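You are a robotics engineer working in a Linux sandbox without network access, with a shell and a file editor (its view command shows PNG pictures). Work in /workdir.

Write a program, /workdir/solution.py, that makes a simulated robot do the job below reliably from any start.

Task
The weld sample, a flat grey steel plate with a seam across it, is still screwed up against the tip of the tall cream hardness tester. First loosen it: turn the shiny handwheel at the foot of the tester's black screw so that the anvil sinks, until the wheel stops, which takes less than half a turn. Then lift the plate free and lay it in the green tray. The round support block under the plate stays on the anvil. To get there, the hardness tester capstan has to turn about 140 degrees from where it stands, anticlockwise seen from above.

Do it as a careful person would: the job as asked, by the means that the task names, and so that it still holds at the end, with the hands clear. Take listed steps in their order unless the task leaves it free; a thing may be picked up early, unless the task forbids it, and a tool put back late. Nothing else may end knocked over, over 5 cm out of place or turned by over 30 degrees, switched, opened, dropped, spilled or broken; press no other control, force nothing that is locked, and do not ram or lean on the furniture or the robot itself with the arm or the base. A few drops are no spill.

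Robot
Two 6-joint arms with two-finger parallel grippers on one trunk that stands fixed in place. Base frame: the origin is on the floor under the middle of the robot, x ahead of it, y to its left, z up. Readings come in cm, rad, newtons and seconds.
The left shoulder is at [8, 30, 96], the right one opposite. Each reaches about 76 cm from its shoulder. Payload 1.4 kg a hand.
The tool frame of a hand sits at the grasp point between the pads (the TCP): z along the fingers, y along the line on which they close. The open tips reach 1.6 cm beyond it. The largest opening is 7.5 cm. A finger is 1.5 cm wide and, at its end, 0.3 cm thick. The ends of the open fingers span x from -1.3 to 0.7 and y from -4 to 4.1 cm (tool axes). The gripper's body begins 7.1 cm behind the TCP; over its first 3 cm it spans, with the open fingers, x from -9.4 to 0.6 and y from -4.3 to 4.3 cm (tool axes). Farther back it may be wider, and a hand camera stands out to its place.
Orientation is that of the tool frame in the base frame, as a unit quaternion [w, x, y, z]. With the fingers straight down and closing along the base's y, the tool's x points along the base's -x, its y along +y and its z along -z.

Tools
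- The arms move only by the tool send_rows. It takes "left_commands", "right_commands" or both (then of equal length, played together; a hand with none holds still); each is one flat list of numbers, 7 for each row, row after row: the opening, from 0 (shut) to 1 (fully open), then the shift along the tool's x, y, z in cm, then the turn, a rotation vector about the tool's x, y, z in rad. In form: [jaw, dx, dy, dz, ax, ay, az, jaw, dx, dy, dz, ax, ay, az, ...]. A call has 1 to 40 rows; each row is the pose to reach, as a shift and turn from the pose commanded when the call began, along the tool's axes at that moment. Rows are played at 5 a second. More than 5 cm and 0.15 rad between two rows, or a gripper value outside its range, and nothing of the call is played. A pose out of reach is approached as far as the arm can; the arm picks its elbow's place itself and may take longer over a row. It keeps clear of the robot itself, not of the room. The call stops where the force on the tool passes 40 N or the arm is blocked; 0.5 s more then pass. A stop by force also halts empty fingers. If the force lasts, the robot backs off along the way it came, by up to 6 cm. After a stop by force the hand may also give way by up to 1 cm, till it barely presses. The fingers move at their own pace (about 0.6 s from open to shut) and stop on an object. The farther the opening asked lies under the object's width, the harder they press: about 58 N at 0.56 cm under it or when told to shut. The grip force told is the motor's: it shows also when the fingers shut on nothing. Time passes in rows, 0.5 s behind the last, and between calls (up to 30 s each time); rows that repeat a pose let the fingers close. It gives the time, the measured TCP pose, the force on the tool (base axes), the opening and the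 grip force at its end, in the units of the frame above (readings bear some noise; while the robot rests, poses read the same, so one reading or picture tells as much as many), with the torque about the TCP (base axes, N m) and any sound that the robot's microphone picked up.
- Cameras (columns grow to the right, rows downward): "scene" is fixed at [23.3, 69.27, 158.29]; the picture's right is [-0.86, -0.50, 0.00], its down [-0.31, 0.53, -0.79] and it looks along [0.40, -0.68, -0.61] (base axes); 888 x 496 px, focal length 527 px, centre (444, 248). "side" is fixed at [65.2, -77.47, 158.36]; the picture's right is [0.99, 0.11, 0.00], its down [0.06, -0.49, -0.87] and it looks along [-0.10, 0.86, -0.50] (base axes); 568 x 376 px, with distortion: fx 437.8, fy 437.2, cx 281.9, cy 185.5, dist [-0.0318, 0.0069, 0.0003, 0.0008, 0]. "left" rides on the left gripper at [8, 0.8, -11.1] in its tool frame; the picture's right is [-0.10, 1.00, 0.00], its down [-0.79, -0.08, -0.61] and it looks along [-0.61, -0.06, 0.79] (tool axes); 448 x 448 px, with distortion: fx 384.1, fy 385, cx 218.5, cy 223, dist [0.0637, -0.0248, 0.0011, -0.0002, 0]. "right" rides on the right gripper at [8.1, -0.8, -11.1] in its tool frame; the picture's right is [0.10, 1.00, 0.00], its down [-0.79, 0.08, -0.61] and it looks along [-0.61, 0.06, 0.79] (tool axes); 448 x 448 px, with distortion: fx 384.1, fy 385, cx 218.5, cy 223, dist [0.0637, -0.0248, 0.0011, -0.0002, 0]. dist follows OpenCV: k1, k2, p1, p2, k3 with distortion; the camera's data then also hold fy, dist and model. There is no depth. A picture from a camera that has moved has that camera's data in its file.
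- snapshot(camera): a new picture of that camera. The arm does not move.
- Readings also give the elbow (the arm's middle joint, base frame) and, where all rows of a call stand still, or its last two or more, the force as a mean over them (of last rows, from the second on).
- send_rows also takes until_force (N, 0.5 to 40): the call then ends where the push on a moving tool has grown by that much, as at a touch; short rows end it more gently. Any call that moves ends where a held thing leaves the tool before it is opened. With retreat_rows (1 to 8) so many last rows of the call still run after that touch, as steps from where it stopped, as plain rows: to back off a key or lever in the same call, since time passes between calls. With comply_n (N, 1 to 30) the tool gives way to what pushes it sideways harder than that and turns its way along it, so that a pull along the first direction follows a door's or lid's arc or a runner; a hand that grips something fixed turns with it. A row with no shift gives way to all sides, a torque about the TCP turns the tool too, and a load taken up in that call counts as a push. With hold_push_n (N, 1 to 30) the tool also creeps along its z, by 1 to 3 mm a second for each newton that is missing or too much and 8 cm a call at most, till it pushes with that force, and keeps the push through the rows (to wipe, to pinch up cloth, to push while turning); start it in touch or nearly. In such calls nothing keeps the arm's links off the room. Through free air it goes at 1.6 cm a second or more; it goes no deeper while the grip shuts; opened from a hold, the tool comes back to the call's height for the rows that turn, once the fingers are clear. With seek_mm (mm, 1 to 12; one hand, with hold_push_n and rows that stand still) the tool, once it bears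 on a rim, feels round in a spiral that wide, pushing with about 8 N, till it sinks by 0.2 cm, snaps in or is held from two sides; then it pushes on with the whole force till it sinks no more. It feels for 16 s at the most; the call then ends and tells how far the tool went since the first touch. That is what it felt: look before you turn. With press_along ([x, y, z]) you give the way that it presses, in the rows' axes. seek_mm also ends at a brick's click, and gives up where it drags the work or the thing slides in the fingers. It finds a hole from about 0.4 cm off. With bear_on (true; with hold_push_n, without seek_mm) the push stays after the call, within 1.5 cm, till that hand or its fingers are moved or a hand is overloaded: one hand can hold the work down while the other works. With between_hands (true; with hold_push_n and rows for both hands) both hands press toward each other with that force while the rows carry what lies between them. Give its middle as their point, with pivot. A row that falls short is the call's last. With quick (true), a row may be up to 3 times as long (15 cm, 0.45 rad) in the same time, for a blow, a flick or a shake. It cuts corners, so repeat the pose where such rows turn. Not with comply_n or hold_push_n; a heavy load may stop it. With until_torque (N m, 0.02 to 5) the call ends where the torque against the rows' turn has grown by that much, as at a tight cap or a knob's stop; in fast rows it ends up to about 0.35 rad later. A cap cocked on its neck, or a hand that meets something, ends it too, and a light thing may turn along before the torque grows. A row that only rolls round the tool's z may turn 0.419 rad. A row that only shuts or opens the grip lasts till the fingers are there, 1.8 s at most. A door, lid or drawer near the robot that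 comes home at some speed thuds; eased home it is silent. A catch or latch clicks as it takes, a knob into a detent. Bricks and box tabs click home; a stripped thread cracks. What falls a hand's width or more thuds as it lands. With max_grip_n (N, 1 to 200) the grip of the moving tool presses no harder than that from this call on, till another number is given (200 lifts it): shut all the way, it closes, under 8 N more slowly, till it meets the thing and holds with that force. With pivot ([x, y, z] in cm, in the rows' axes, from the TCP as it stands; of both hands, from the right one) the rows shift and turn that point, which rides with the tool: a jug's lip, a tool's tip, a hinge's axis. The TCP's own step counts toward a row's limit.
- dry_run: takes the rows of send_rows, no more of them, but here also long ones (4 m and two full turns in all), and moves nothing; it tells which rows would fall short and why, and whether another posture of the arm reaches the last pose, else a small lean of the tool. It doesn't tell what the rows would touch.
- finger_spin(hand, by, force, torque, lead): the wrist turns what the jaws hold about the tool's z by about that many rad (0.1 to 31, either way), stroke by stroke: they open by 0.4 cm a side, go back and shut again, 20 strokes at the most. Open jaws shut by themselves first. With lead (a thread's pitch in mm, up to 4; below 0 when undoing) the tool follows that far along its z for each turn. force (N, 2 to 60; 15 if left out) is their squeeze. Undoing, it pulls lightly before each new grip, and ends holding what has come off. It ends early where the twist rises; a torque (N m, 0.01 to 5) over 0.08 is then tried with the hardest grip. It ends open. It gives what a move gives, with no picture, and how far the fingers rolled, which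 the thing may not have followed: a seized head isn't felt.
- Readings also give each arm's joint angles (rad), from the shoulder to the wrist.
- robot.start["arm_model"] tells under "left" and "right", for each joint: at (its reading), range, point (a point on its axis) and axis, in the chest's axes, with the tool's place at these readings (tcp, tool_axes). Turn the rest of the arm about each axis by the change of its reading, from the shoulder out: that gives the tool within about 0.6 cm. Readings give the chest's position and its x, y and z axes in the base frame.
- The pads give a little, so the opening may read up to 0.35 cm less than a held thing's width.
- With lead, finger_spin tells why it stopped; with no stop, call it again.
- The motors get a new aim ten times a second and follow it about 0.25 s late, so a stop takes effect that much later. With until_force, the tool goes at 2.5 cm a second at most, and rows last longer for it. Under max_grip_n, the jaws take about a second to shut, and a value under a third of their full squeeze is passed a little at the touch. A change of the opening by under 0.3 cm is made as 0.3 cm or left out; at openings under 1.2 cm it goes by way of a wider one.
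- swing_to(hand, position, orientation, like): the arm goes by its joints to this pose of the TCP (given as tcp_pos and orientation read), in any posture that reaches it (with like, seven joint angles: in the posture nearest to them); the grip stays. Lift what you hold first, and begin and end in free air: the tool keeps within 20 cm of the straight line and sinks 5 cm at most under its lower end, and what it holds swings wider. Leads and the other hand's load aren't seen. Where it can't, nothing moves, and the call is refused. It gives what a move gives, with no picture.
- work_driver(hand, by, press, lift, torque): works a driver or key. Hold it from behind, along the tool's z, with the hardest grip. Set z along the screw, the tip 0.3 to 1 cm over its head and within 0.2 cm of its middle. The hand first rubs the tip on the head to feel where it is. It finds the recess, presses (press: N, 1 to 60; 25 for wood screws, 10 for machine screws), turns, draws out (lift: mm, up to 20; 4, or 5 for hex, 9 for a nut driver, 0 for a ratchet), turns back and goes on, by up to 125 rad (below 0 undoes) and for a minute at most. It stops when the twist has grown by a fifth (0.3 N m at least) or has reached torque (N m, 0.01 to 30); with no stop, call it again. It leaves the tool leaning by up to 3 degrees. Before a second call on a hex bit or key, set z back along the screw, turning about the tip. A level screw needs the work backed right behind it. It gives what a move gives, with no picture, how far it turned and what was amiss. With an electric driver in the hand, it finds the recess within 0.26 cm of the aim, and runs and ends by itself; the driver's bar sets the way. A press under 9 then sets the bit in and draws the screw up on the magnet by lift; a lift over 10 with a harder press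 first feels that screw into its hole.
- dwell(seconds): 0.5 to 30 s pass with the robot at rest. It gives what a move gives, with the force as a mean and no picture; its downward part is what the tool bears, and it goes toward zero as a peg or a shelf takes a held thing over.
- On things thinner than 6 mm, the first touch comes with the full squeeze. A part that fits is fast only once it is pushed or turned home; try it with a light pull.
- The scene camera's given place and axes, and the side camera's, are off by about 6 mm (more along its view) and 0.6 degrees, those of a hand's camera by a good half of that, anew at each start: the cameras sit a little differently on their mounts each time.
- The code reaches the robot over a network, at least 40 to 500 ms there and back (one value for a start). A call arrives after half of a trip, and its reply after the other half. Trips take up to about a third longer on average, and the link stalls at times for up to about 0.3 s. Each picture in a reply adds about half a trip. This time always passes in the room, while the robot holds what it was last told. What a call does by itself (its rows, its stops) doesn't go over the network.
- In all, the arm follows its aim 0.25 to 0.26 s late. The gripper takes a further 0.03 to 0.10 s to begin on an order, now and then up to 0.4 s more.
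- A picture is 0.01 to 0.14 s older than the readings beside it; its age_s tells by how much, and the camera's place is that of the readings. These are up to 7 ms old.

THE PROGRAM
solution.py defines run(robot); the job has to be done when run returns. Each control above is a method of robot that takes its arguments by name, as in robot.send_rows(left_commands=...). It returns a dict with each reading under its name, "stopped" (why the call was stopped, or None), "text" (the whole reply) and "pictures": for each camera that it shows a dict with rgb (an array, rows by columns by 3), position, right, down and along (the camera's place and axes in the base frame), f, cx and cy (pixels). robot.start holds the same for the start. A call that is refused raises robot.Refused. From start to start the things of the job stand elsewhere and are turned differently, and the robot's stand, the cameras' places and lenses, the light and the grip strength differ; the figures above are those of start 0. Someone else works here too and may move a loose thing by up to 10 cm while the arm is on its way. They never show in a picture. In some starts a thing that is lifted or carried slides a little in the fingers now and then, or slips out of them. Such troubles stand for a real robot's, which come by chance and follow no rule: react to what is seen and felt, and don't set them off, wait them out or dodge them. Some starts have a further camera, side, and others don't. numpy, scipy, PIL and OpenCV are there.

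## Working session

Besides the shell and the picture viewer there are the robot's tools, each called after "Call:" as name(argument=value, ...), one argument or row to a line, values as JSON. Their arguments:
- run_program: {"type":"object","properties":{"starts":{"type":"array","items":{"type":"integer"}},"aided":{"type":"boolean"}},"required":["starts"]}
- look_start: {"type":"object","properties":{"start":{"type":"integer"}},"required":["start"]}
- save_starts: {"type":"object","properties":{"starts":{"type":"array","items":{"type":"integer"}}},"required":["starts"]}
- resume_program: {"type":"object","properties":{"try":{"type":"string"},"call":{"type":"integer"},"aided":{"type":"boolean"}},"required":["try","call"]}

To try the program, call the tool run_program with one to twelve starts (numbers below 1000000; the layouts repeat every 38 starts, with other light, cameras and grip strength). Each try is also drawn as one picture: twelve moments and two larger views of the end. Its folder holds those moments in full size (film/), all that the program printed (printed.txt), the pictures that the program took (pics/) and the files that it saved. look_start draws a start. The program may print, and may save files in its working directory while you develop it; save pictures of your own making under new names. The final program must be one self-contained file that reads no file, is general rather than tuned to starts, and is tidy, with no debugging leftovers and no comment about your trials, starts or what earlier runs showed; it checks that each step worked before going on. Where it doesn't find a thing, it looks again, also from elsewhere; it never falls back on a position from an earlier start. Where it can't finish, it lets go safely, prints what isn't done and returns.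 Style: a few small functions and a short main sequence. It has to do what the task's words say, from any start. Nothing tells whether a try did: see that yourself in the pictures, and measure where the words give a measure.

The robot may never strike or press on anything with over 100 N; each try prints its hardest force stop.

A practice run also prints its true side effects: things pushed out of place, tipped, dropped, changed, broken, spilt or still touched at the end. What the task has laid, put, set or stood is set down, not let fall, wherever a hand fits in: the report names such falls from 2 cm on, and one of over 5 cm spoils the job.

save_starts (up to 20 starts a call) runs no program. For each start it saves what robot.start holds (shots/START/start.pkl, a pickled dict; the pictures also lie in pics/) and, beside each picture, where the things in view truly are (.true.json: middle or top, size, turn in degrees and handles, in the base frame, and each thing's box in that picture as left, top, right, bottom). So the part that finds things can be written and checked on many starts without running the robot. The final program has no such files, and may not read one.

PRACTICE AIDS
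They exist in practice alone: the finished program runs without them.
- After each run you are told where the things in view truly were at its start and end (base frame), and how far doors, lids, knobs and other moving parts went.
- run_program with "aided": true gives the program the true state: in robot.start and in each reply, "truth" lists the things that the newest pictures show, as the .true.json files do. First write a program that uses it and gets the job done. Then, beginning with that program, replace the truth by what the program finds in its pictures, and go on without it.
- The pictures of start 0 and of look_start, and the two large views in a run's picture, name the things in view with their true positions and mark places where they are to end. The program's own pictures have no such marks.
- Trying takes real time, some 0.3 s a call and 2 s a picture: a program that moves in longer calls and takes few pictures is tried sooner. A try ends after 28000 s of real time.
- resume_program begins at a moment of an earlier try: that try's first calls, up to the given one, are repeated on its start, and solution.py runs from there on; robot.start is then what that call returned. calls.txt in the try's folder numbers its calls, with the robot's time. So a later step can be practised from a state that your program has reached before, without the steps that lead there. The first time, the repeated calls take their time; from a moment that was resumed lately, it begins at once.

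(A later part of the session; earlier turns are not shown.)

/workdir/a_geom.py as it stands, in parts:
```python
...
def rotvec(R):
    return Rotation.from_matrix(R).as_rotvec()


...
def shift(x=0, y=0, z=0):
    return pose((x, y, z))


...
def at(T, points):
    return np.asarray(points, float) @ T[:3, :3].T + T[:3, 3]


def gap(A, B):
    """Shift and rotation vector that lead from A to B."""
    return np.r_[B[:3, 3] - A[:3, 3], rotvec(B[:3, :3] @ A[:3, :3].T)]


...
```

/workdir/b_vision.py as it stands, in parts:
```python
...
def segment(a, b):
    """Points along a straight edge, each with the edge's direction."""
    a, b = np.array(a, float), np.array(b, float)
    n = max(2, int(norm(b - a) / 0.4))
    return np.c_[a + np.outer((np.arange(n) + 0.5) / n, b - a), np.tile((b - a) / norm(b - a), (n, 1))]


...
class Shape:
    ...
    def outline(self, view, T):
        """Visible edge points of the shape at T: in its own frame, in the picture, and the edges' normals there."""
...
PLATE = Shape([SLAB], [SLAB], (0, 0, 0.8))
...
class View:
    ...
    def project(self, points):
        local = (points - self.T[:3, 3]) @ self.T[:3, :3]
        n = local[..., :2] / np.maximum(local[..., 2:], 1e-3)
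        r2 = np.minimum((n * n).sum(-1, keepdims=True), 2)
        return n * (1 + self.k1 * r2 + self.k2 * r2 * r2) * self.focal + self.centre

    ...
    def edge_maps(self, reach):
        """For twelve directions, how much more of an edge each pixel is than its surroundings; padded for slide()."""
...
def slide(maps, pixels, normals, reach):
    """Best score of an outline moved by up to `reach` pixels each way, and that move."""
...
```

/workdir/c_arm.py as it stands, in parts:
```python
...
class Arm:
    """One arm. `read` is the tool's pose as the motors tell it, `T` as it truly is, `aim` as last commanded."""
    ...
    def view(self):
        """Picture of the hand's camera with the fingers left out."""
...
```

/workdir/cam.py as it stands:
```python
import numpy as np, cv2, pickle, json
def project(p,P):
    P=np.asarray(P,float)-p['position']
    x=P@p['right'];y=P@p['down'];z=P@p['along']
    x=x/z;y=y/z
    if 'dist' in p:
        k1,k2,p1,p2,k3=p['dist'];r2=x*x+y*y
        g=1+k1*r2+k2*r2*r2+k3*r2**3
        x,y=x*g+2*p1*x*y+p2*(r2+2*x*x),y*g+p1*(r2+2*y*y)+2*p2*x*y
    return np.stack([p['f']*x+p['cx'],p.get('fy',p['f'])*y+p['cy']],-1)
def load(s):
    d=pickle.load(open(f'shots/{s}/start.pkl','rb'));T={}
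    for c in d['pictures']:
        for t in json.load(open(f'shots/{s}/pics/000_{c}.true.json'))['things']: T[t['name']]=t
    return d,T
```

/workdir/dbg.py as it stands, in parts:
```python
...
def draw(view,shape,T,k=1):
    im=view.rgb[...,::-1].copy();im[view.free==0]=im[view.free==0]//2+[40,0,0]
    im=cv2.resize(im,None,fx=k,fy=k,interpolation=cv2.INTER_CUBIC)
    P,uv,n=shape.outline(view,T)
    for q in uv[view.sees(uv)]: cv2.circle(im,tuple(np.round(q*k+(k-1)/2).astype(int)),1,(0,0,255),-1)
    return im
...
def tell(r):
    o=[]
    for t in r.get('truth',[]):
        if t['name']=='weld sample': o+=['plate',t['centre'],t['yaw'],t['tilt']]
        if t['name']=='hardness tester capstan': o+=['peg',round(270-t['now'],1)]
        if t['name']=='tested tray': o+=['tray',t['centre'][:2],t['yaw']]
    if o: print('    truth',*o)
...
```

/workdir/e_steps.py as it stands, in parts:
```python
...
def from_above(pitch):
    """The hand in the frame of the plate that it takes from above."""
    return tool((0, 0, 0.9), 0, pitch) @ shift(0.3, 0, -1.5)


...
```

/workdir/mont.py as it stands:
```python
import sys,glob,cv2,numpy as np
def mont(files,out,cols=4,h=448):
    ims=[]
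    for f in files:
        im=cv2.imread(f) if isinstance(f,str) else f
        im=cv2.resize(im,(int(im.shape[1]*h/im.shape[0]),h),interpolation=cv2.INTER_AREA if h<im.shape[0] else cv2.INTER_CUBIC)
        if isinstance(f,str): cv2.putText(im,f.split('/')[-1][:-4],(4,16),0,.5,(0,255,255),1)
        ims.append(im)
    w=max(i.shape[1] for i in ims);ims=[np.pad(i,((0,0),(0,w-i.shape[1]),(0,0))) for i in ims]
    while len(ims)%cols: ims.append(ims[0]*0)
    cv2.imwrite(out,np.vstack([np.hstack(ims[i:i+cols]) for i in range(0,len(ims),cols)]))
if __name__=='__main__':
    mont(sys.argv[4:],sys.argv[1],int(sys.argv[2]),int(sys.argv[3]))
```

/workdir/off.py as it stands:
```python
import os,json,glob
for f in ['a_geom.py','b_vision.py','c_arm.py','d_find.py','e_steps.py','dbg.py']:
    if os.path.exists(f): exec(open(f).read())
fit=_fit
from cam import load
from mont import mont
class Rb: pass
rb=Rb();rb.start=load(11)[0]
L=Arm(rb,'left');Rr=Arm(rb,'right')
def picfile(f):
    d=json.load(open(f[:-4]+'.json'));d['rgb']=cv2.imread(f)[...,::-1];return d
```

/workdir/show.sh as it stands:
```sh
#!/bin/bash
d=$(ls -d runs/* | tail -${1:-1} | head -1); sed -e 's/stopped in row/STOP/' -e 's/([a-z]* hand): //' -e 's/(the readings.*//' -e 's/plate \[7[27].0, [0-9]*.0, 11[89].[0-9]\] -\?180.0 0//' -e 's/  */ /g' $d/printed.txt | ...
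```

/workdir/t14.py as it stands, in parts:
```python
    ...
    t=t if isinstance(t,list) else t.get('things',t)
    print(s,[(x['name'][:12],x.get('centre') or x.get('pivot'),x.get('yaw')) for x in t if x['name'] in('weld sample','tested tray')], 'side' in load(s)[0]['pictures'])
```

```bash
cd /workdir; ./show.sh 3 | cut -c1-150
```

```text
FOUND tester [80. 19.8 0. ] -2.0
 truth peg 129.6 tray [59.8, -6.0] -23.0
edge [ 0.3 1. 27.4]
#2 r7 [ 33.9 -36.6 103. ] [-20. 83. -20.] e [-0.1 -0.3 0.1] lag 0.5 F [-2. 2. -4.] w 7.5 sl 1.23 
#3 l7 [ 33.9 36.5 103.4] [20. 84. 19.] e [0. 0.2 0.1] lag 0.5 F [-0. 0. -3.] w 7.5 sl 1.21 
#4 l12 [ 56.5 22.7 113.2] [-7. 37. -0.] e [ 0.3 -0.1 0.2] lag 0.3 F [5. 1. 4.] w 7.5 sl 0.79 
#5 fit 0.63 [0.6 1.4 1.5] [-2.4 -1.3 1.3]
peg 130 0.84 truth peg 129.6 tray [59.8, -6.0] -23.0
#6 l10 [ 68.1 27.7 107.8] [-24. -0. -35.] e [ 0. 0.1 -0. ] lag 0.3 F [0. 0. 2.] w 7.5 sl 1.22 
#7 fit 0.53 [-1.1 -1.4 -0.2] [-0.7 0.4 -0.8]
#8 l7 [ 76.2 23.7 106.1] [-24. -0. -35.] e [ 0. -0.2 0.2] lag 0.7 F [-14. 1. -2.] w 7.5 sl 0.75 
#9 l25 [ 72.4 15.5 105.5] [-18. -0. -33.] e [ 1.3 2.9 -0.4] lag 3.7 F [11. 3. -1.] w 7.5 sl 1.12 
#10 l6 [ 64.8 19.7 107.1] [-18. -0. -33.] e [-0. 0.2 -0.3] lag 0.7 F [ 6. -0. 1.] w 7.5 sl 1.55 
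#11 l9 [ 59.6 32.8 111.1] [-32. 32. 0.] e [-0. 0.3 0.1] lag 0.3 F [-10. -4. -7.] w 7.5 sl 0.67 
#12 fit 0.51 [ 1.1 1.4 -1.3] [2.4 0.6 1.5]
peg 200 0.89 truth peg 197.5 
#13 l9 [ 64.2 21.7 107.4] [-22. 2. -35.] e [-0.1 -0.3 -0.4] lag 0.6 F [0. 0. 2.] w 7.5 sl 1.48 
#14 fit 0.52 [-0.7 -0.7 1.2] [-3. -1.6 -1.6]
#15 grip 1.3 1.31 0.0 
#16 l3 [ 68.8 20. 103.7] [-22. 2. -35.] e [-0. -0.1 0.2] lag 0.4 F [-10. 1. 1.] w 1.31 sl 1.34 
#17 l1 [ 70.7 19.1 103.6] [-22. 2. -35.] e [ 0. -0.2 0.1] lag 0.5 F [-10. 0. -0.] w 1.31 sl 1.22 
#18 l14 [ 76.5 13.9 104. ] [-11. 3. -35.] e [-0.7 -0.7 0.5] lag 1.3 F [-26. 6. 1.] w 1.31 sl 0.78 
#19 l6 [ 76.3 14.2 103.2] [-11. 8. -35.] e [-3.4 -0.3 -0.3] lag 0.0 F [ 6. -1. 1.] w 1.31 sl 0.72 STOP 3 (left): the force on the tool passed its limi
#20 l1 [ 76.4 14.2 103.6] [-11. 7. -35.] e [0.1 0. 0.4] lag 0.5 F [-3. 0. -0.] w 1.31 sl 0.72 
 truth peg 270.0 tray [59.8, -6.0] -23.0
#22 grip 2.6 2.61 0.0 
#23 l5 [ 67.8 15. 107.7] [-10. 3. -35.] e [ 0.1 -0.3 0.1] lag 0.4 F [ 7. -1. -1.] w 2.61 sl 1.32 
#24 grip 7.5 7.49 0.0 
#25 l10 [ 59.5 32.6 110.7] [-31. 30. 1.] e [-0.2 0. -0.3] lag 0.4 F [-8. -3. -5.] w 7.49 sl 0.83 
#26 fit 0.56 [ 0.5 1.4 -1.7] [2.2 1.7 2. ]
peg 270 1.11 truth peg 270.0 
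FOUND tray [60. -5.7 86. ] -24.0
 truth peg 270.0 
PLAN left 45 [57.7 27.4] 1
#29 l10 [ 64.7 19.4 119. ] [ 2. -14. -0.] e [-0.3 -0.2 0.1] lag 0.5 F [-2. 2. -0.] w 7.49 sl 1.38 
#30 fit 0.65 [-0.9 -1.7 1.8] [-4.3 -1.1 -2.9]
#31 l2 [ 69.2 19.8 119.4] [ 2. -15. -1.] e [-0.2 0.2 0.5] lag 1.0 F [-9. 2. -4.] w 7.49 sl 1.16 
#32 l1 [ 69.3 19.6 119.3] [ 1. -14. -0.] e [-0.2 -0.1 0.4] lag 1.1 F [-3. 0. -1.] w 7.49 sl 1.14 
#33 fit 0.72 [ 0.5 -0.1 -0.1] [ 0. -1.3 -0.1]
#34 l1 [ 69.4 19.8 120. ] [ 2. -15. -0.] e [-0.1 0.1 1.1] lag 1.2 F [-3. -0. 1.] w 7.49 sl 1.15 
#35 l1 [ 69.4 19.6 119.6] [ 1. -14. -1.] e [-0.1 -0.1 0.7] lag 1.0 F [ 2. -1. 1.] w 7.49 sl 1.15 
#36 l1 [ 69.4 19.7 119.2] [ 1. -13. -0.] e [-0.1 0.1 0.3] lag 0.8 F [ 3. -2. 1.] w 7.49 sl 1.15 
#37 l1 [ 69.4 19.6 118.8] [ 1. -12. -0.] e [-0.1 -0.1 -0.1] lag 0.7 F [-0. -0. 0.] w 7.49 sl 1.15 
#38 l8 [ 76.6 20.1 119.8] [ 2. -15. -1.] e [-0.4 0.3 0.9] lag 1.5 F [-16. 2. -5.] w 7.49 sl 0.56 
#39 l1 [ 76.7 19.6 119.4] [ 1. -13. -0.] e [-0.2 -0.2 0.5] lag 1.5 F [-13. 3. -4.] w 7.49 sl 0.54 
#40 l1 [ 76.8 19.9 119.3] [ 1. -13. -0.] e [-0.2 0.1 0.4] lag 1.6 F [-11. 1. -4.] w 7.49 sl 0.53 
#41 l1 [ 76.8 19.8 119.3] [ 1. -13. -0.] e [-0.2 -0. 0.4] lag 1.8 F [ 4. -1. 2.] w 7.49 sl 0.53 
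#42 grip 0 5.97 57.9 
#44 l2 [58.2 27.1 88.4] [ 1. 4. -1.] e [ 1.4 -0.4 2. ] lag 3.2 F [-7. 0. 5.] w 5.97 sl 2.09 
 truth peg 270.0 plate [58.2, 26.8, 88.3] 178.0 15 tray [59.8, -6.0] -23.0
#46 grip 7.5 7.47 0.1 
#47 l8 [ 50.1 27. 100. ] [ 2. 9. -0.] e [ 0.3 -0.5 -0.4] lag 0.9 F [ 0. -0. -0.] w 7.47 sl 2.26 
#48 l14 [ 34. 36. 102.2] [11. 82. 10.] e [ 0.2 -0.2 -1.1] lag 1.2 F [-4. -2. -4.] w 7.47 sl 1.32 
#49 l7 [ 48.3 26.4 101.3] [ 1. 43. -1.] e [ 0.2 -0.5 -0.4] lag 0.4 F [0. 1. 2.] w 7.47 sl 1.64 
#50 l4 [51.9 26.7 93.2] [ 1. 43. -0.] e [ 0.3 -0.2 -0.9] lag 0.6 F [-3. 0. 1.] w 7.47 sl 1.73 
#51 l1 [51.8 26.8 93.9] [ 1. 44. -0.] e [ 0.2 -0.1 -0.2] lag 1.5 F [ 0. -0. -3.] w 7.47 sl 1.71 
#52 fit 0.99 [-1. 2.5 -0.6] [3.8 0.6 2.1]
#53 l3 [56.7 27. 89.9] [ 2. 42. -0.] e [ 0.9 -0. 0. ] lag 0.6 F [-7. 1. 0.] w 7.47 sl 1.65 
#54 l1 [56.2 26.8 89.6] [ 1. 44. -1.] e [ 0.4 -0.2 -0.3] lag 1.3 F [ 3. -0. -2.] w 7.47 sl 1.65 
#55 fit 0.79 [-0.1 -0.2 0.1] [ 0.1 -0.9 -0.2]
#56 l1 [56.1 26.6 89.2] [ 2. 44. 0.] e [ 0.2 -0.4 -0.7] lag 1.0 F [ 5. 0. -1.] w 7.47 sl 1.68 
#57 l1 [56.3 26.9 89.9] [ 1. 44. -1.] e [ 0.5 -0.1 -0. ] lag 1.3 F [ 2. -0. -1.] w 7.47 sl 1.66 
#58 l1 [56.2 26.9 89.9] [ 1. 44. -0.] e [ 0.3 -0.2 0. ] lag 1.1 F [ 1. 0. -2.] w 7.47 sl 1.66 
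#59 l1 [56.2 27. 89.9] [ 1. 44. -0.] e [ 0.3 -0. 0.1] lag 1.1 F [ 1. -0. -2.] w 7.47 sl 1.66 
#60 l6 [59.2 26.8 88. ] [ 1. 41. -1.] e [ 1.2 -0.3 1. ] lag 1.3 F [-9. -0. 4.] w 7.47 sl 1.60 
#61 grip 0 5.98 57.7 
#62 l32 [58.3 -9.1 98.9] [-24. 35. -2.] e [ 0.9 -0.7 1.1] lag 6.7 F [-13. 13. -12.] w 5.98 sl 0.61 
#63 match 0.93 [ 2.5 -1.3] 9.0 truth peg 270.0 plate [57.8, -8.3, 97.2] 154.0 6 tray [59.8, -6.0] -23.0
#64 l5 [ 60.4 -11.6 99.1] [-19. 28. -7.] e [ 0.9 -0.6 1.4] lag 7.8 F [-13. 14. -12.] w 5.98 sl 0.55 
#65 match 0.92 [ 0.7 -0.7] 4.2 truth peg 270.0 plate [59.9, -10.8, 97.4] 163.0 14 tray [59.8, -6.0] -23.0
#66 l2 [61.8 -8.5 97.1] [-14. 30. -7.] e [ 0.9 0.1 -0.1] lag 9.3 F [ 12. -11. -6.] w 5.98 sl 0.63 
#67 l1 [61.4 -9. 98.1] [-15. 29. -8.] e [ 0.5 -0.5 1. ] lag 9.2 F [-10. 9. -11.] w 5.98 sl 0.59 
#68 l1 [59.4 -7.2 91.8] [-13. 39. -2.] e [-1.5 1.3 -5.3] lag 0.0 F [ 1. -1. -5.] w 5.98 sl 0.64 STOP 1 (left): the arm was blocked; the commanded pose
#69 l4 [60.2 -7.9 98.3] [-16. 31. -8.] e [-0.8 0.6 1.1] lag 0.0 F [ 1. -1. -6.] w 5.98 sl 0.70 STOP 4 (left): the arm was blocked; the commanded pose 
#70 l20 [ 64.2 -11.1 94.6] [-16. 30. -10.] e [ 3.3 -2.6 7.1] lag 8.7 F [ 1. -2. 2.] w 5.95 sl 0.13 
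#71 l8 [60.4 -8.1 96.8] [-15. 32. -6.] e [-0.6 0.4 -0.3] lag 0.0 F [ 1. -2. -6.] w 5.98 sl 0.68 STOP 8 (left): the arm was blocked; the commanded pose
 truth peg 270.0 plate [59.6, -7.3, 94.8] 166.0 3 tray [59.7, -6.2] -23.0
#73 grip 6.17 6.18 0.0 
#74 l12 [ 61.2 -8.8 118.8] [-17. 1. -19.] e [-0.8 0.6 6.6] lag 5.3 F [ 2. -1. -2.] w 6.18 sl 0.70 
#75 grip 7.5 7.48 0.1 
#76 l10 [ 56.2 -4.2 106.1] [-36. 36. -1.] e [ 1.3 -0.7 5.1] lag 5.8 F [-0. 1. 0.] w 7.48 sl 0.68 
#77 match 0.73 [-3. 0.3] 1.2 truth peg 270.0 plate [59.9, -7.6, 87.2] 168.0 0 tray [59.8, -6.3] -23.0
in tray False
#78 l20 [34.7 35.1 99.9] [-26. 77. -27.] e [ 0.9 -1.2 -3.4] lag 3.3 F [3. 0. 3.] w 7.48 sl 1.51 
 truth peg 270.0 plate [59.9, -7.6, 87.2] 168.0 0 tray [59.8, -6.3] -23.0
 
```

View /workdir/runs/013_start0/film.png

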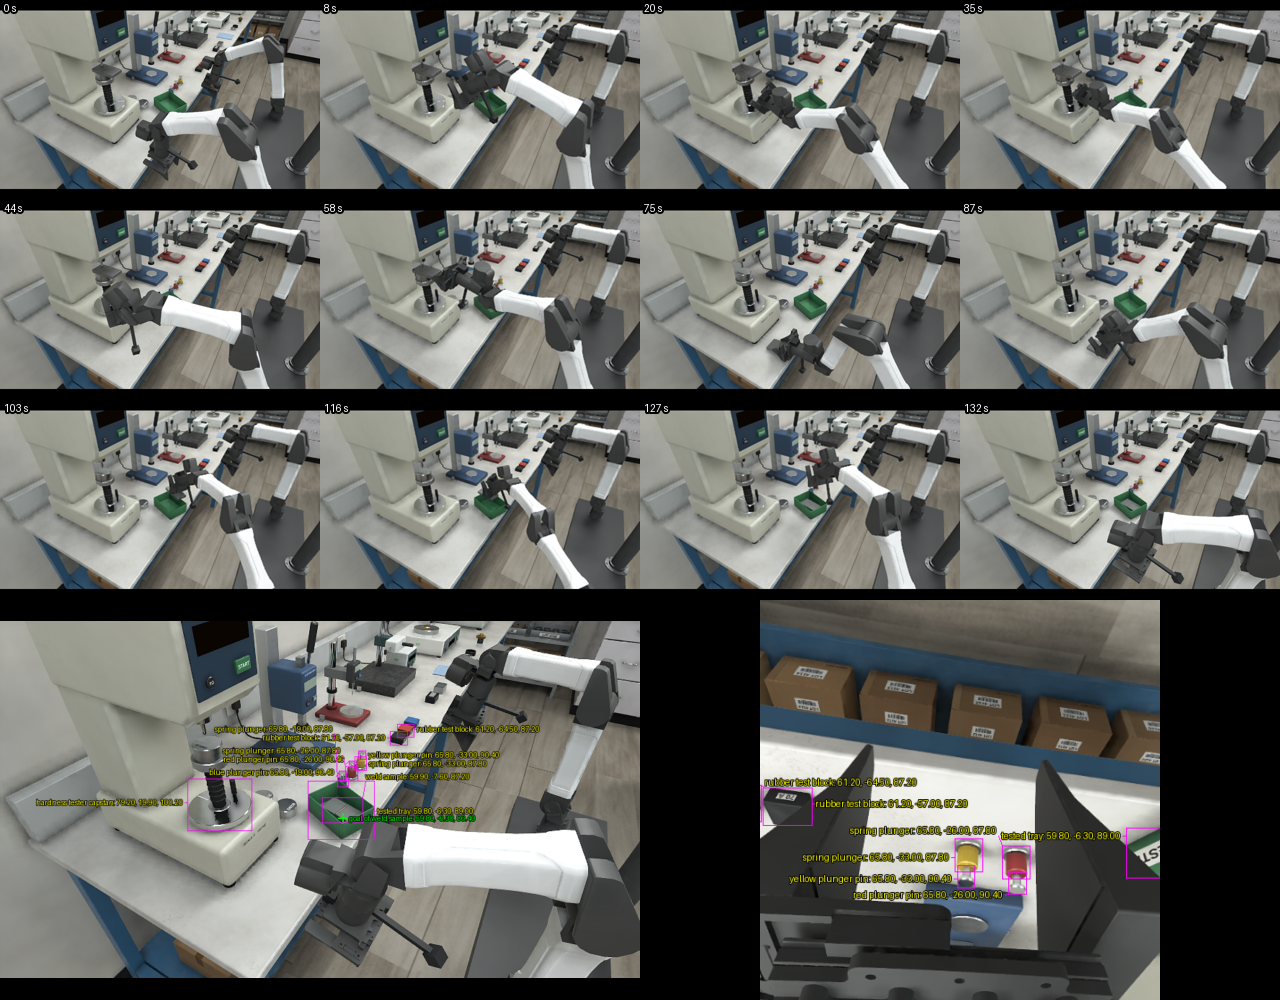

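```bash
cd /workdir && sed -n 60,80p runs/013_start0/calls.txt | cut -c1-400; grep -n "blocked" -r runs/010*/printed.txt | head -3 | cut -c1-500; ls runs/013_start0 runs/013_start0/film | head -70 | tr '\n' ' '
```

```text
60 93.8 s send_rows
61 95.3 s send_rows
62 102.8 s send_rows
63 102.9 s snapshot
64 105.3 s send_rows
65 105.4 s snapshot
66 107.1 s send_rows
67 108.0 s send_rows
68 109.3 s send_rows
69 111.2 s send_rows
70 115.8 s send_rows
71 118.5 s send_rows
72 118.7 s snapshot
73 120.1 s send_rows
74 123.2 s send_rows
75 124.2 s send_rows
76 126.8 s send_rows
77 126.9 s snapshot
78 131.8 s send_rows
79 132.0 s snapshot
1:t=63.9 l20 p [ 50.44   4.7  116.03] [-10.   -0.4   4.9] e [ 0.44 -0.3  -5.97] lag 15.2 27 F [ 2.4 -0.2 -4.8] w 5.97 50.8 elb 1.77 stopped in row 20 (left hand): the arm was blocked; the commanded pose is now the mea 
2:t=66.6 l8 p [ 49.37   5.56 122.47] [ -9.8 -12.3  -1.1] e [-0.63  0.56  0.47] lag 9.4 15 F [ 0.3 -1.4 -4.8] w 5.97 51.1 elb 1.78 stopped in row 8 (left hand): the arm was blocked; the commanded pose is now the meas 
4:t=69.0 l6 p [ 49.41   5.44 123.3 ] [ -9.5 -10.9  -0.7] e [-0.59  0.44  0.3 ] lag 9.1 17 F [ 0.2  0.5 -5.6] w 5.97 50.7 elb 1.72 stopped in row 6 (left hand): the arm was blocked; the commanded pose is now the meas 
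runs/013_start0: calls.txt film film.png fit005.png fit007.png fit012.png fit014.png fit026.png fit030.png fit033.png fit052.png fit055.png fit063.png fit065.png fit077.png log.pkl pics printed.txt solution.py  runs/013_start0/film: 00_0s.png 01_8s.png 02_20s.png 03_35s.png 04_44s.png 05_58s.png 06_75s.png 07_87s.png 08_103s.png 09_116s.png 10_127s.png 11_132s.png 
```

```bash
cd /workdir && ./show.sh 2 | cut -c1-130 | sed -n '/FOUND tray/,$p'; ./show.sh 1 | cut -c1-130 | sed -n '/FOUND tray/,$p'
```

```text
FOUND tray [ 63.7 -19.8 86. ] -2.0
 truth peg 270.0 tray [61.9, -20.6] 179.0
PLAN right 55 [59. -2.7] 14
#28 l9 [ 66.6 27.2 118.1] [ -1. -12. -0.] e [-0.1 0. -0.8] lag 0.6 F [-8. 2. -2.] w 7.5 sl 1.46 
#29 l1 [ 66.7 27.3 118.9] [ -1. -13. 0.] e [-0.1 0.1 -0. ] lag 0.8 F [-1. 0. -2.] w 7.5 sl 1.44 
#30 fit 0.66 [-0.6 -0. 0.3] [0.8 0. 2.5]
#31 l2 [ 71.1 27.1 119.1] [ -1. -13. 0.] e [-0.1 -0. 0.2] lag 0.7 F [-8. 1. -3.] w 7.5 sl 1.22 
#32 fit 0.65 [-0.2 -0.1 -0.1] [-0. 0.2 -0.1]
#33 l1 [ 71.3 27.2 119.1] [ -1. -13. -0.] e [-0. 0.1 0.2] lag 0.5 F [ 6. -0. 1.] w 7.5 sl 1.22 
#34 l1 [ 71.3 27.2 118.9] [ -1. -13. 0.] e [-0. 0. 0.] lag 0.5 F [ 3. -1. 0.] w 7.5 sl 1.22 
#35 l8 [ 78.6 27.1 119.2] [ -1. -13. -0.] e [-0.2 0.1 0.3] lag 0.9 F [-10. 0. -3.] w 7.5 sl 0.69 
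#36 l1 [ 78.6 26.9 119.2] [ -1. -13. 0.] e [-0.2 -0.1 0.3] lag 1.0 F [-6. 0. -1.] w 7.5 sl 0.68 
#37 l1 [ 78.7 27.1 118.8] [ -1. -12. -0.] e [-0.1 0.2 -0.1] lag 0.8 F [-4. -0. -2.] w 7.5 sl 0.67 
#38 grip 0 5.97 54.3 
#40 l2 [58.7 -3.3 87.5] [15. -6. -2.] e [ 0.5 -0.5 1.1] lag 1.4 F [-2. 1. 3.] w 5.94 sl 1.18 
 truth peg 270.0 plate [56.8, -5.0, 86.8] -165.0 0 tray [61.9, -20.6] 179.0
#42 grip 7.5 7.5 0.0 
#43 l7 [51.5 -2.8 99.9] [14. -5. 0.] e [ 0.2 0. -0.5] lag 0.8 F [ 4. -5. -3.] w 7.5 sl 1.50 
#44 l18 [ 34.1 36.2 102.5] [10. 86. 10.] e [ 0.2 -0.1 -0.6] lag 0.6 F [-1. -2. -2.] w 7.5 sl 1.33 
#45 r14 [ 50.8 -5.4 103.1] [15. 55. 0.] e [ 0.1 0. -0.3] lag 0.5 F [-6. -5. -4.] w 7.5 sl 0.62 
#46 r4 [53.7 -4.9 94.6] [14. 56. -0.] e [ 0.2 -0.3 -0.7] lag 0.3 F [-6. -3. -1.] w 7.5 sl 0.83 
#47 r1 [53.5 -4.6 94.6] [14. 56. -0.] e [-0. 0.1 -0.7] lag 1.4 F [ 6. 2. -1.] w 7.5 sl 0.84 
#48 r1 [53.6 -4.7 95.3] [14. 55. -0.] e [ 0.1 -0. -0. ] lag 1.4 F [-2. -2. -3.] w 7.5 sl 0.82 
#49 fit 0.86 [-2.1 -3.6 -2. ] [-2.5 0.9 3.6]
#50 r3 [56.9 -4. 89.8] [14. 55. 0.] e [ 0. -0.2 -0.6] lag 0.4 F [1. 0. 2.] w 7.5 sl 1.03 
#51 r1 [56.8 -3.8 90.2] [14. 56. -0.] e [-0. 0.1 -0.2] lag 1.4 F [ 4. 1. -2.] w 7.5 sl 1.01 
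#52 fit 0.63 [0.4 0.8 0.1] [-1.6 2.8 -1.6]
#53 r1 [57. -3.7 90.3] [14. 55. 0.] e [ 0.2 0.2 -0.1] lag 0.4 F [-9. -5. -1.] w 7.5 sl 0.81 
#54 r1 [56.6 -4.1 89.7] [14. 56. -1.] e [-0.2 -0.3 -0.8] lag 1.0 F [4. 2. 1.] w 7.5 sl 0.84 
#55 r1 [57. -3.7 90.4] [15. 55. 0.] e [0.1 0.1 0. ] lag 1.3 F [-4. -2. -2.] w 7.5 sl 0.80 
#56 r1 [57. -3.9 90.2] [14. 55. -0.] e [ 0.2 -0. -0.2] lag 0.9 F [6. 3. 1.] w 7.5 sl 0.82 
#57 r6 [58.7 -3.6 88.1] [15. 54. 1.] e [ 0.2 -0.2 0.8] lag 1.0 F [-8. -5. 3.] w 7.5 sl 0.76 
#58 grip 0 5.97 54.3 
#59 r19 [ 62.8 -16.8 97.8] [-1. 50. 2.] e [ 0. -0.5 -0.2] lag 5.8 F [ -9. -3. -10.] w 5.94 sl 0.59 
#60 match 0.96 [1.1 1.2] -3.6 truth peg 270.0 plate [60.9, -18.6, 95.9] 177.0 6 tray [61.9, -20.6] 179.0
#61 r1 [ 63.9 -19.1 97.4] [-5. 50. 2.] e [ 0.1 -0.6 0.1] lag 5.8 F [-13. -3. -10.] w 5.94 sl 0.53 
#62 r17 [ 63.9 -18.4 88.9] [-5. 54. 1.] e [0.1 0.2 1.3] lag 2.3 F [1. 0. 7.] w 5.94 sl 0.69 
 truth peg 270.0 plate [62.2, -20.7, 87.2] 174.0 0 tray [61.9, -20.6] 179.0
#64 grip 6.17 6.0 8.4 
#65 r11 [ 64.2 -18.3 97.9] [-2. 49. 4.] e [ 0.2 0.1 -0.7] lag 1.7 F [ 0. -0. -1.] w 6.3 sl 0.49 
#66 grip 7.5 7.5 0.0 
#67 r4 [ 56.1 -20.6 100. ] [11. 64. 0.] e [ 0. -0.2 -1. ] lag 1.3 F [7. 1. 1.] w 7.5 sl 0.56 
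#68 match 0.81 [0. 1.2] 3.6 truth peg 270.0 plate [60.4, -20.7, 87.2] 175.0 0 tray [61.9, -20.4] 178.0
in tray True
#69 r11 [ 33.8 -35.9 102.4] [-8. 85. -8.] e [-0.1 0. -0.4] lag 0.7 F [3. 0. 2.] w 7.5 sl 1.28 
 truth peg 270.0 plate [60.4, -20.7, 87.2] 175.0 0 tray [61.9, -20.4] 178.0
 
FOUND tray [ 51.2 -28.1 86. ] -79.0
 truth peg 270.0 tray [51.9, -28.0] -78.0
PLAN right 60 [51.1 -1.2] 0
#28 l10 [ 58.4 4.6 118.9] [ 1. -13. -0.] e [-0.1 -0.1 0. ] lag 0.3 F [-5. 6. -2.] w 7.49 sl 1.20 
#29 fit 0.71 [-0.2 1.4 -0.5] [-0.7 -0.1 0.6]
#30 l2 [ 63.1 5.2 119.2] [ 0. -13. -1.] e [0.1 0.4 0.3] lag 0.8 F [-10. 6. -4.] w 7.49 sl 1.04 
#31 fit 0.64 [-0.2 0.1 -0. ] [-0.1 0.5 0. ]
#32 l1 [ 63. 4.7 118.6] [ 0. -13. -0.] e [-0.1 -0.1 -0.3] lag 0.5 F [10. -6. 2.] w 7.49 sl 1.05 
#33 l1 [ 63.1 4.9 118.8] [ 0. -12. 0.] e [ 0.1 0.1 -0.1] lag 0.8 F [ 2. -1. 1.] w 7.49 sl 1.03 
#34 l1 [ 63. 4.7 118.9] [ -0. -12. 0.] e [-0. -0.1 -0. ] lag 0.4 F [ 7. -4. 2.] w 7.49 sl 1.03 
#35 l7 [ 69.5 5. 119.3] [ 1. -13. -1.] e [0. 0.3 0.4] lag 0.9 F [-13. 5. -4.] w 7.49 sl 0.52 
#36 l1 [ 69.4 4.7 119.7] [ 0. -13. -1.] e [-0.2 -0.1 0.8] lag 0.9 F [-7. 4. -2.] w 7.49 sl 0.51 
#37 l1 [ 69.5 5. 119.1] [ 0. -12. -0.] e [0. 0.2 0.2] lag 1.6 F [ 3. -2. 2.] w 7.49 sl 0.52 
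#38 l1 [ 69.4 4.6 118.9] [ -0. -12. -0.] e [-0.1 -0.1 0. ] lag 1.2 F [-5. 2. -1.] w 7.49 sl 0.52 
#39 grip 0 5.98 55.9 
#41 l1 [50.9 -2. 87.9] [ 0. -4. -2.] e [ 0.6 -0.7 1.5] lag 1.7 F [-2. 2. 5.] w 5.98 sl 1.68 
 truth peg 270.0 plate [53.4, -1.7, 86.9] -179.0 2 tray [51.9, -28.0] -78.0
#43 grip 7.5 7.49 0.1 
#44 l7 [ 43.2 -1.5 100. ] [ 1. -2. -1.] e [-0.1 -0.2 -0.4] lag 0.6 F [ 4. -4. -3.] w 7.49 sl 1.90 
#45 l16 [ 33.5 35.8 101.9] [10. 83. 10.] e [-0.1 -0.2 -0.6] lag 0.7 F [-2. -1. -2.] w 7.49 sl 1.25 
#46 r16 [ 44.6 -1.9 103.8] [ 3. 58. 3.] e [-0.2 0.1 -0.4] lag 0.2 F [-7. -7. -6.] w 7.49 sl 0.63 
#47 r4 [47.5 -2.2 95.2] [ 0. 61. -0.] e [ 0.1 -0.2 -0.6] lag 0.3 F [-2. -0. 2.] w 7.49 sl 0.84 
#48 r1 [47.1 -2. 95.5] [-1. 60. -1.] e [-0.2 -0. -0.3] lag 1.5 F [-3. -3. -4.] w 7.49 sl 0.84 
#49 fit 0.90 [0.4 0.4 0.2] [ 1. 0.5 -0.8]
#50 r3 [50.5 -2. 90.3] [ 1. 60. 1.] e [ 0.2 -0. -0.4] lag 0.3 F [-10. -7. -3.] w 7.49 sl 0.80 
#51 fit 0.87 [ 0.1 -0.2 -0.1] [ 0. -0.1 -0.2]
#52 r1 [49.9 -2.1 89.9] [-1. 61. -1.] e [-0.4 -0.1 -0.7] lag 1.0 F [-4. -3. -2.] w 7.49 sl 0.82 
#53 r1 [50.3 -2.1 90.4] [ 0. 60. -0.] e [-0. -0.1 -0.2] lag 1.3 F [-5. -4. -3.] w 7.49 sl 0.80 
#54 r1 [50.3 -1.9 90.5] [ 0. 60. 0.] e [-0. 0.1 -0.1] lag 1.0 F [ 2. 3. -0.] w 7.49 sl 0.80 
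#55 r1 [50.4 -2.1 90.5] [ 0. 60. -0.] e [ 0.1 -0.1 -0.2] lag 0.9 F [-0. -1. -1.] w 7.49 sl 0.80 
#56 r6 [51.2 -2. 87.7] [ 1. 61. 0.] e [-0.6 -0. 0.3] lag 1.3 F [-10. -5. 3.] w 7.49 sl 0.82 
#57 grip 0 5.98 56.1 
#58 r25 [ 54.4 -26.6 98.1] [-60. 57. 22.] e [ 0. -0.2 0. ] lag 3.6 F [-3. -1. -9.] w 5.98 sl 0.63 
#59 match 0.99 [0.8 0.1] -4.5 truth peg 270.0 plate [55.2, -27.7, 96.6] 101.0 11 tray [51.9, -28.0] -78.0
#60 r2 [ 51. -27.9 96.9] [-75. 60. 10.] e [-0.2 -0. -0.6] lag 3.7 F [15. 4. -2.] w 5.98 sl 0.70 
#61 r17 [ 51.2 -27.9 88.4] [-82. 60. 1.] e [-0.1 -0. 0.6] lag 1.5 F [1. 2. 6.] w 5.98 sl 0.88 
 truth peg 270.0 plate [51.7, -29.1, 87.2] 97.0 0 tray [51.9, -28.0] -79.0
#63 grip 6.17 6.16 0.1 
#64 r11 [ 51.3 -27.9 98.1] [-69. 58. 16.] e [ 0.1 0. -0.4] lag 1.3 F [ 0. -0. -2.] w 6.16 sl 0.76 
#65 grip 7.5 7.45 0.0 
#66 r16 [ 42.2 -29.3 100.5] [ 2. 69. 0.] e [-0.2 -0.2 -0.5] lag 0.7 F [4. 1. 2.] w 7.45 sl 1.26 
#67 match 0.73 [-0.4 0.3] 4.2 truth peg 270.0 plate [51.7, -29.1, 87.2] 97.0 0 tray [51.9, -28.0] -78.0
in tray True
#68 r8 [ 24.4 -36.2 102.3] [-21. 85. -21.] e [-0.1 -0.2 -0.1] lag 0.4 F [ 2. -0. 1.] w 7.45 sl 1.56 
 truth peg 270.0 plate [51.7, -29.1, 87.2] 97.0 0 tray [51.9, -28.0] -78.0
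 
```

```bash
cd /workdir && python3 - <<'E'
import cv2,numpy as np
fs=['013_start0/fit063','013_start0/fit065','013_start0/fit077','013_start13/fit060','013_start13/fit068','013_start4/fit059']
ims=[cv2.imread(f'runs/{f}.png') for f in fs]
cv2.imwrite('m.png',np.vstack([np.hstack(ims[:3]),np.hstack(ims[3:])]))
E
```

```text
(no output)
```

View /workdir/m.png

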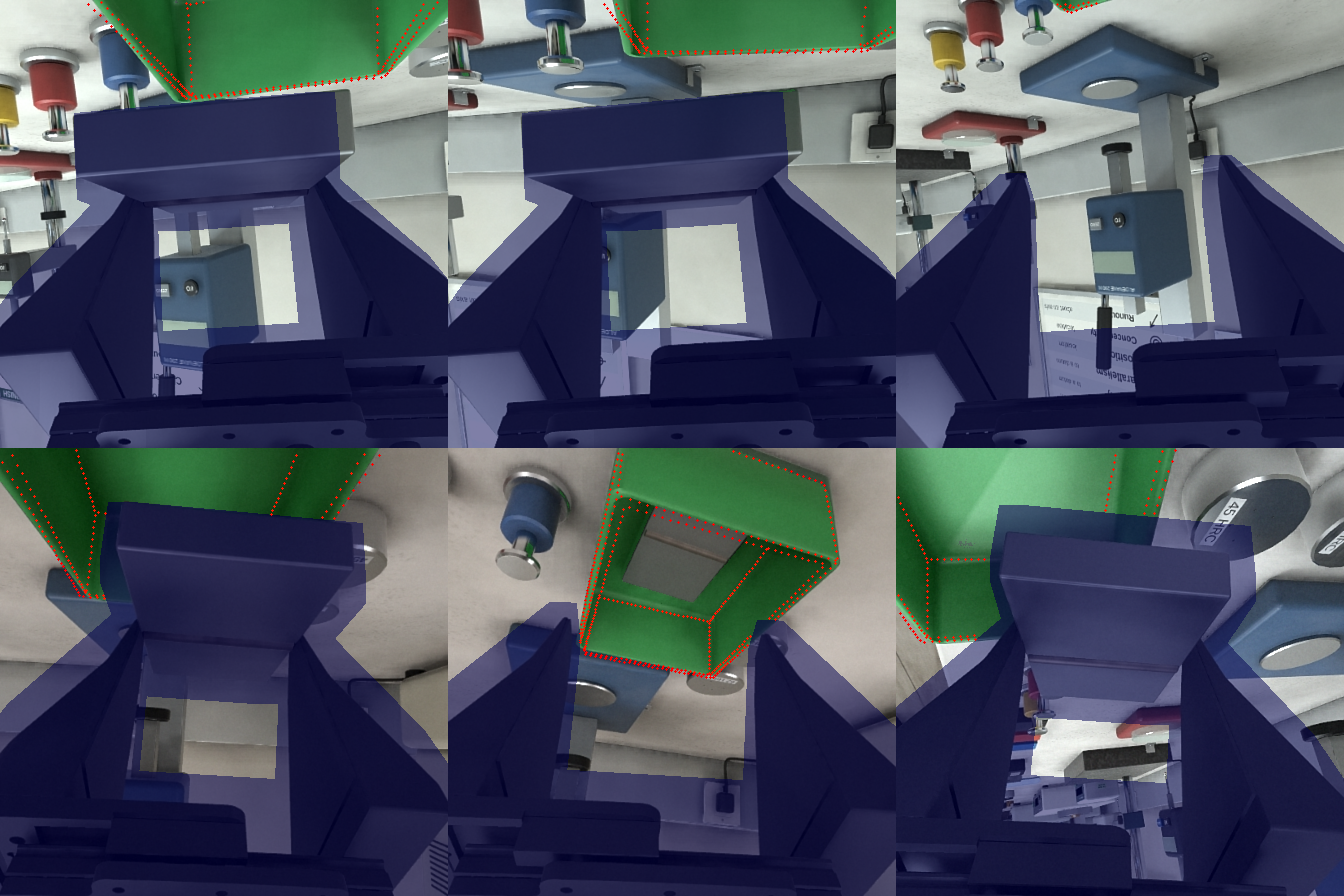

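```bash
cd /workdir && cat >> off.py <<'E'
class Fake:
    def __init__(s,start): s.start=start;s.n=0
    def snapshot(s,**k): s.shot=s.r;return s.r
def replay(run,n,width=5.97):
    e=[e for e in pickle.load(open(f'runs/{run}/log.pkl','rb')) if e['n']==n][0]
    side=list(e['reply']['pictures'])[0]
    rb=Fake(load(int(run.split('start')[1])%38)[0]);rb.r=e['reply'];a=Arm(rb,side);a.width=width
    a.view();a.error=gap(a.read@a.WRIST,e['cam']@inv(a.mount)@a.WRIST)
    return a,a.view(),e
E
cat > t15.py <<'E'
exec(open('off.py').read())
ims=[]
for run,n,p in [('013_start0',63,45),('013_start0',65,45),('013_start13',60,55),('013_start4',59,60)]:
    a,v,e=replay(run,n)
    g=a.T@inv(from_above(p))
    T,sh=fit(v,PLATE,[g]);d=inv(g)@T
    print(run,n,'%.2f'%sh,at(d,[0,0,.8]),np.degrees(rotvec(d[:3,:3])),'world tilt',np.degrees(np.arccos(T[2,2])).round(),end='');tell(e['reply'])
    ims.append(draw(v,PLATE,T))
cv2.imwrite('m.png',np.vstack([np.hstack(ims[:2]),np.hstack(ims[2:])]))
E
python3 t15.py
```

```text
013_start0 63 0.51 [0.5 1.1 0. ] [0.9 2.8 2.7] world tilt 7.0    truth peg 270.0 plate [57.8, -8.3, 97.2] 154.0 6 tray [59.8, -6.0] -23.0
013_start0 65 0.69 [ 0.4 -0.3  0. ] [0.5 2.9 2.1] world tilt 16.0    truth peg 270.0 plate [59.9, -10.8, 97.4] 163.0 14 tray [59.8, -6.0] -23.0
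013_start13 60 0.50 [ 1.  -0.2 -0.6] [0.  0.4 0.2] world tilt 5.0    truth peg 270.0 plate [60.9, -18.6, 95.9] 177.0 6 tray [61.9, -20.6] 179.0
013_start4 59 0.67 [1.8 0.3 0. ] [-1.7 -0.3 -2.3] world tilt 10.0    truth peg 270.0 plate [55.2, -27.7, 96.6] 101.0 11 tray [51.9, -28.0] -78.0
```

View /workdir/m.png

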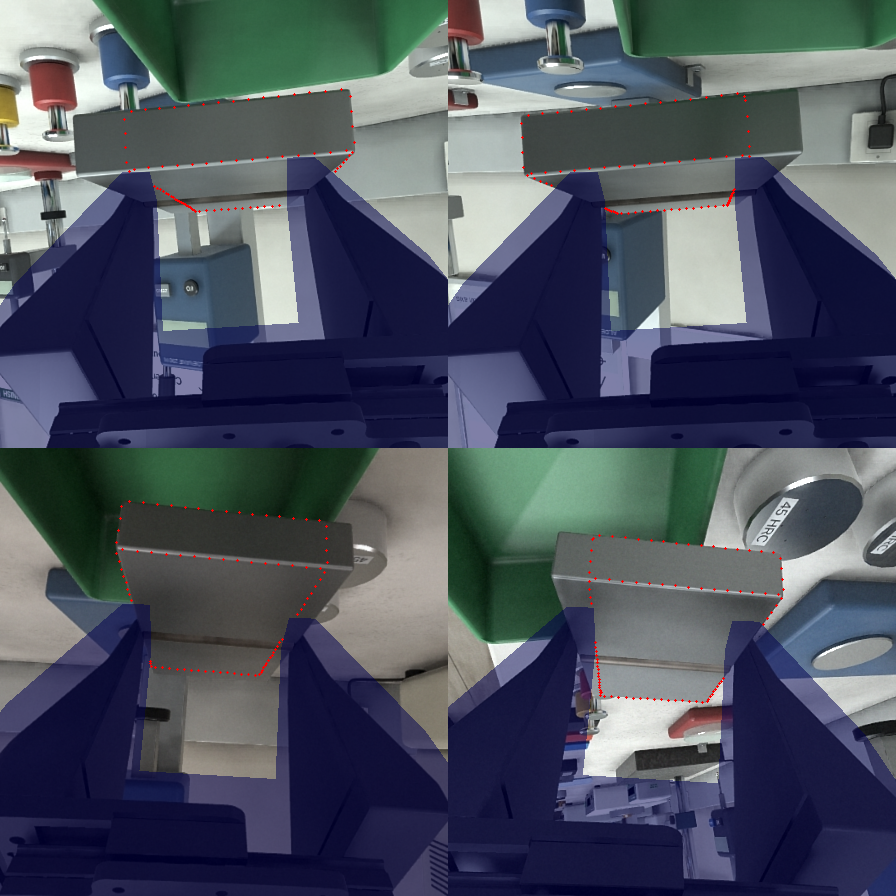

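```bash
cd /workdir && cat > t15.py <<'E'
exec(open('off.py').read())
ims=[]
def end_face(view,T):
    e=np.vstack([segment(a,b) for a,b in [((-5.5,-3,0),(-5.5,3,0)),((-5.5,-3,1.6),(-5.5,3,1.6))]+[((-5.5,y,0),(-5.5,y,1.6)) for y in (-3,3)]*3])
    px=view.project(at(T,e[:,:3]));al=view.project(at(T,e[:,:3]+.01*e[:,3:]))-px
    return px,al[:,::-1]*[-1,1]/norm(al,axis=1,keepdims=True)
for run,n,p in [('013_start0',63,45),('013_start0',65,45),('013_start13',60,55),('013_start4',59,60)]:
    a,v,e=replay(run,n)
    g=a.T@inv(from_above(p));maps=v.edge_maps(60)
    xs=np.arange(-2.4,2.5,.2)
    s1=np.array([slide(maps,*PLATE.outline(v,g@shift(x))[1:],60)[0] for x in xs])
    s2=np.array([slide(maps,*end_face(v,g@shift(x)),60)[0] for x in xs])
    print(run,n,'all %.1f'%xs[s1.argmax()],s1.round().astype(int),'\n   end %.1f'%xs[s2.argmax()],s2.round().astype(int))
E
python3 t15.py
```

```text
013_start0 63 all 1.2 [11 10 11 13 13 14 14 15 17 17 16 16 19 21 20 20 20 22 23 22 19 15 15 14 15] 
   end 0.4 [12 11 13 13 12 18 16 17 19 19 20 22 22 22 23 22 22 21 19 17 15 13 12 13 13]
013_start0 65 all 0.4 [13 12 11 12 13 16 17 17 15 15 16 16 19 23 25 24 23 22 21 19 18 16 15 14 15] 
   end 0.2 [14 13 13 13 11 20 17 14 17 20 21 23 23 24 24 23 22 21 20 18 15 13 13 13 14]
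013_start13 60 all 1.8 [15 13 13 18 12 15 21 18 18 15 15 17 17 18 15 13 16 18 19 22 29 33 32 31 23] 
   end 2.2 [13 14 14 14 15 14 17 13 12 16 14 15 15 16 13 14 17 19 21 22 23 24 25 25 16]
013_start4 59 all 1.2 [12 13 11 13 14 13 23 19 13 14 15 14 16 17 18 19 20 26 30 29 21 19 20 21 21] 
   end 0.2 [ 8  8  8 10 12 12 11 11 11 13 14 14 21 28 26 20 22 24 24 24 24 24 25 25 25]
```

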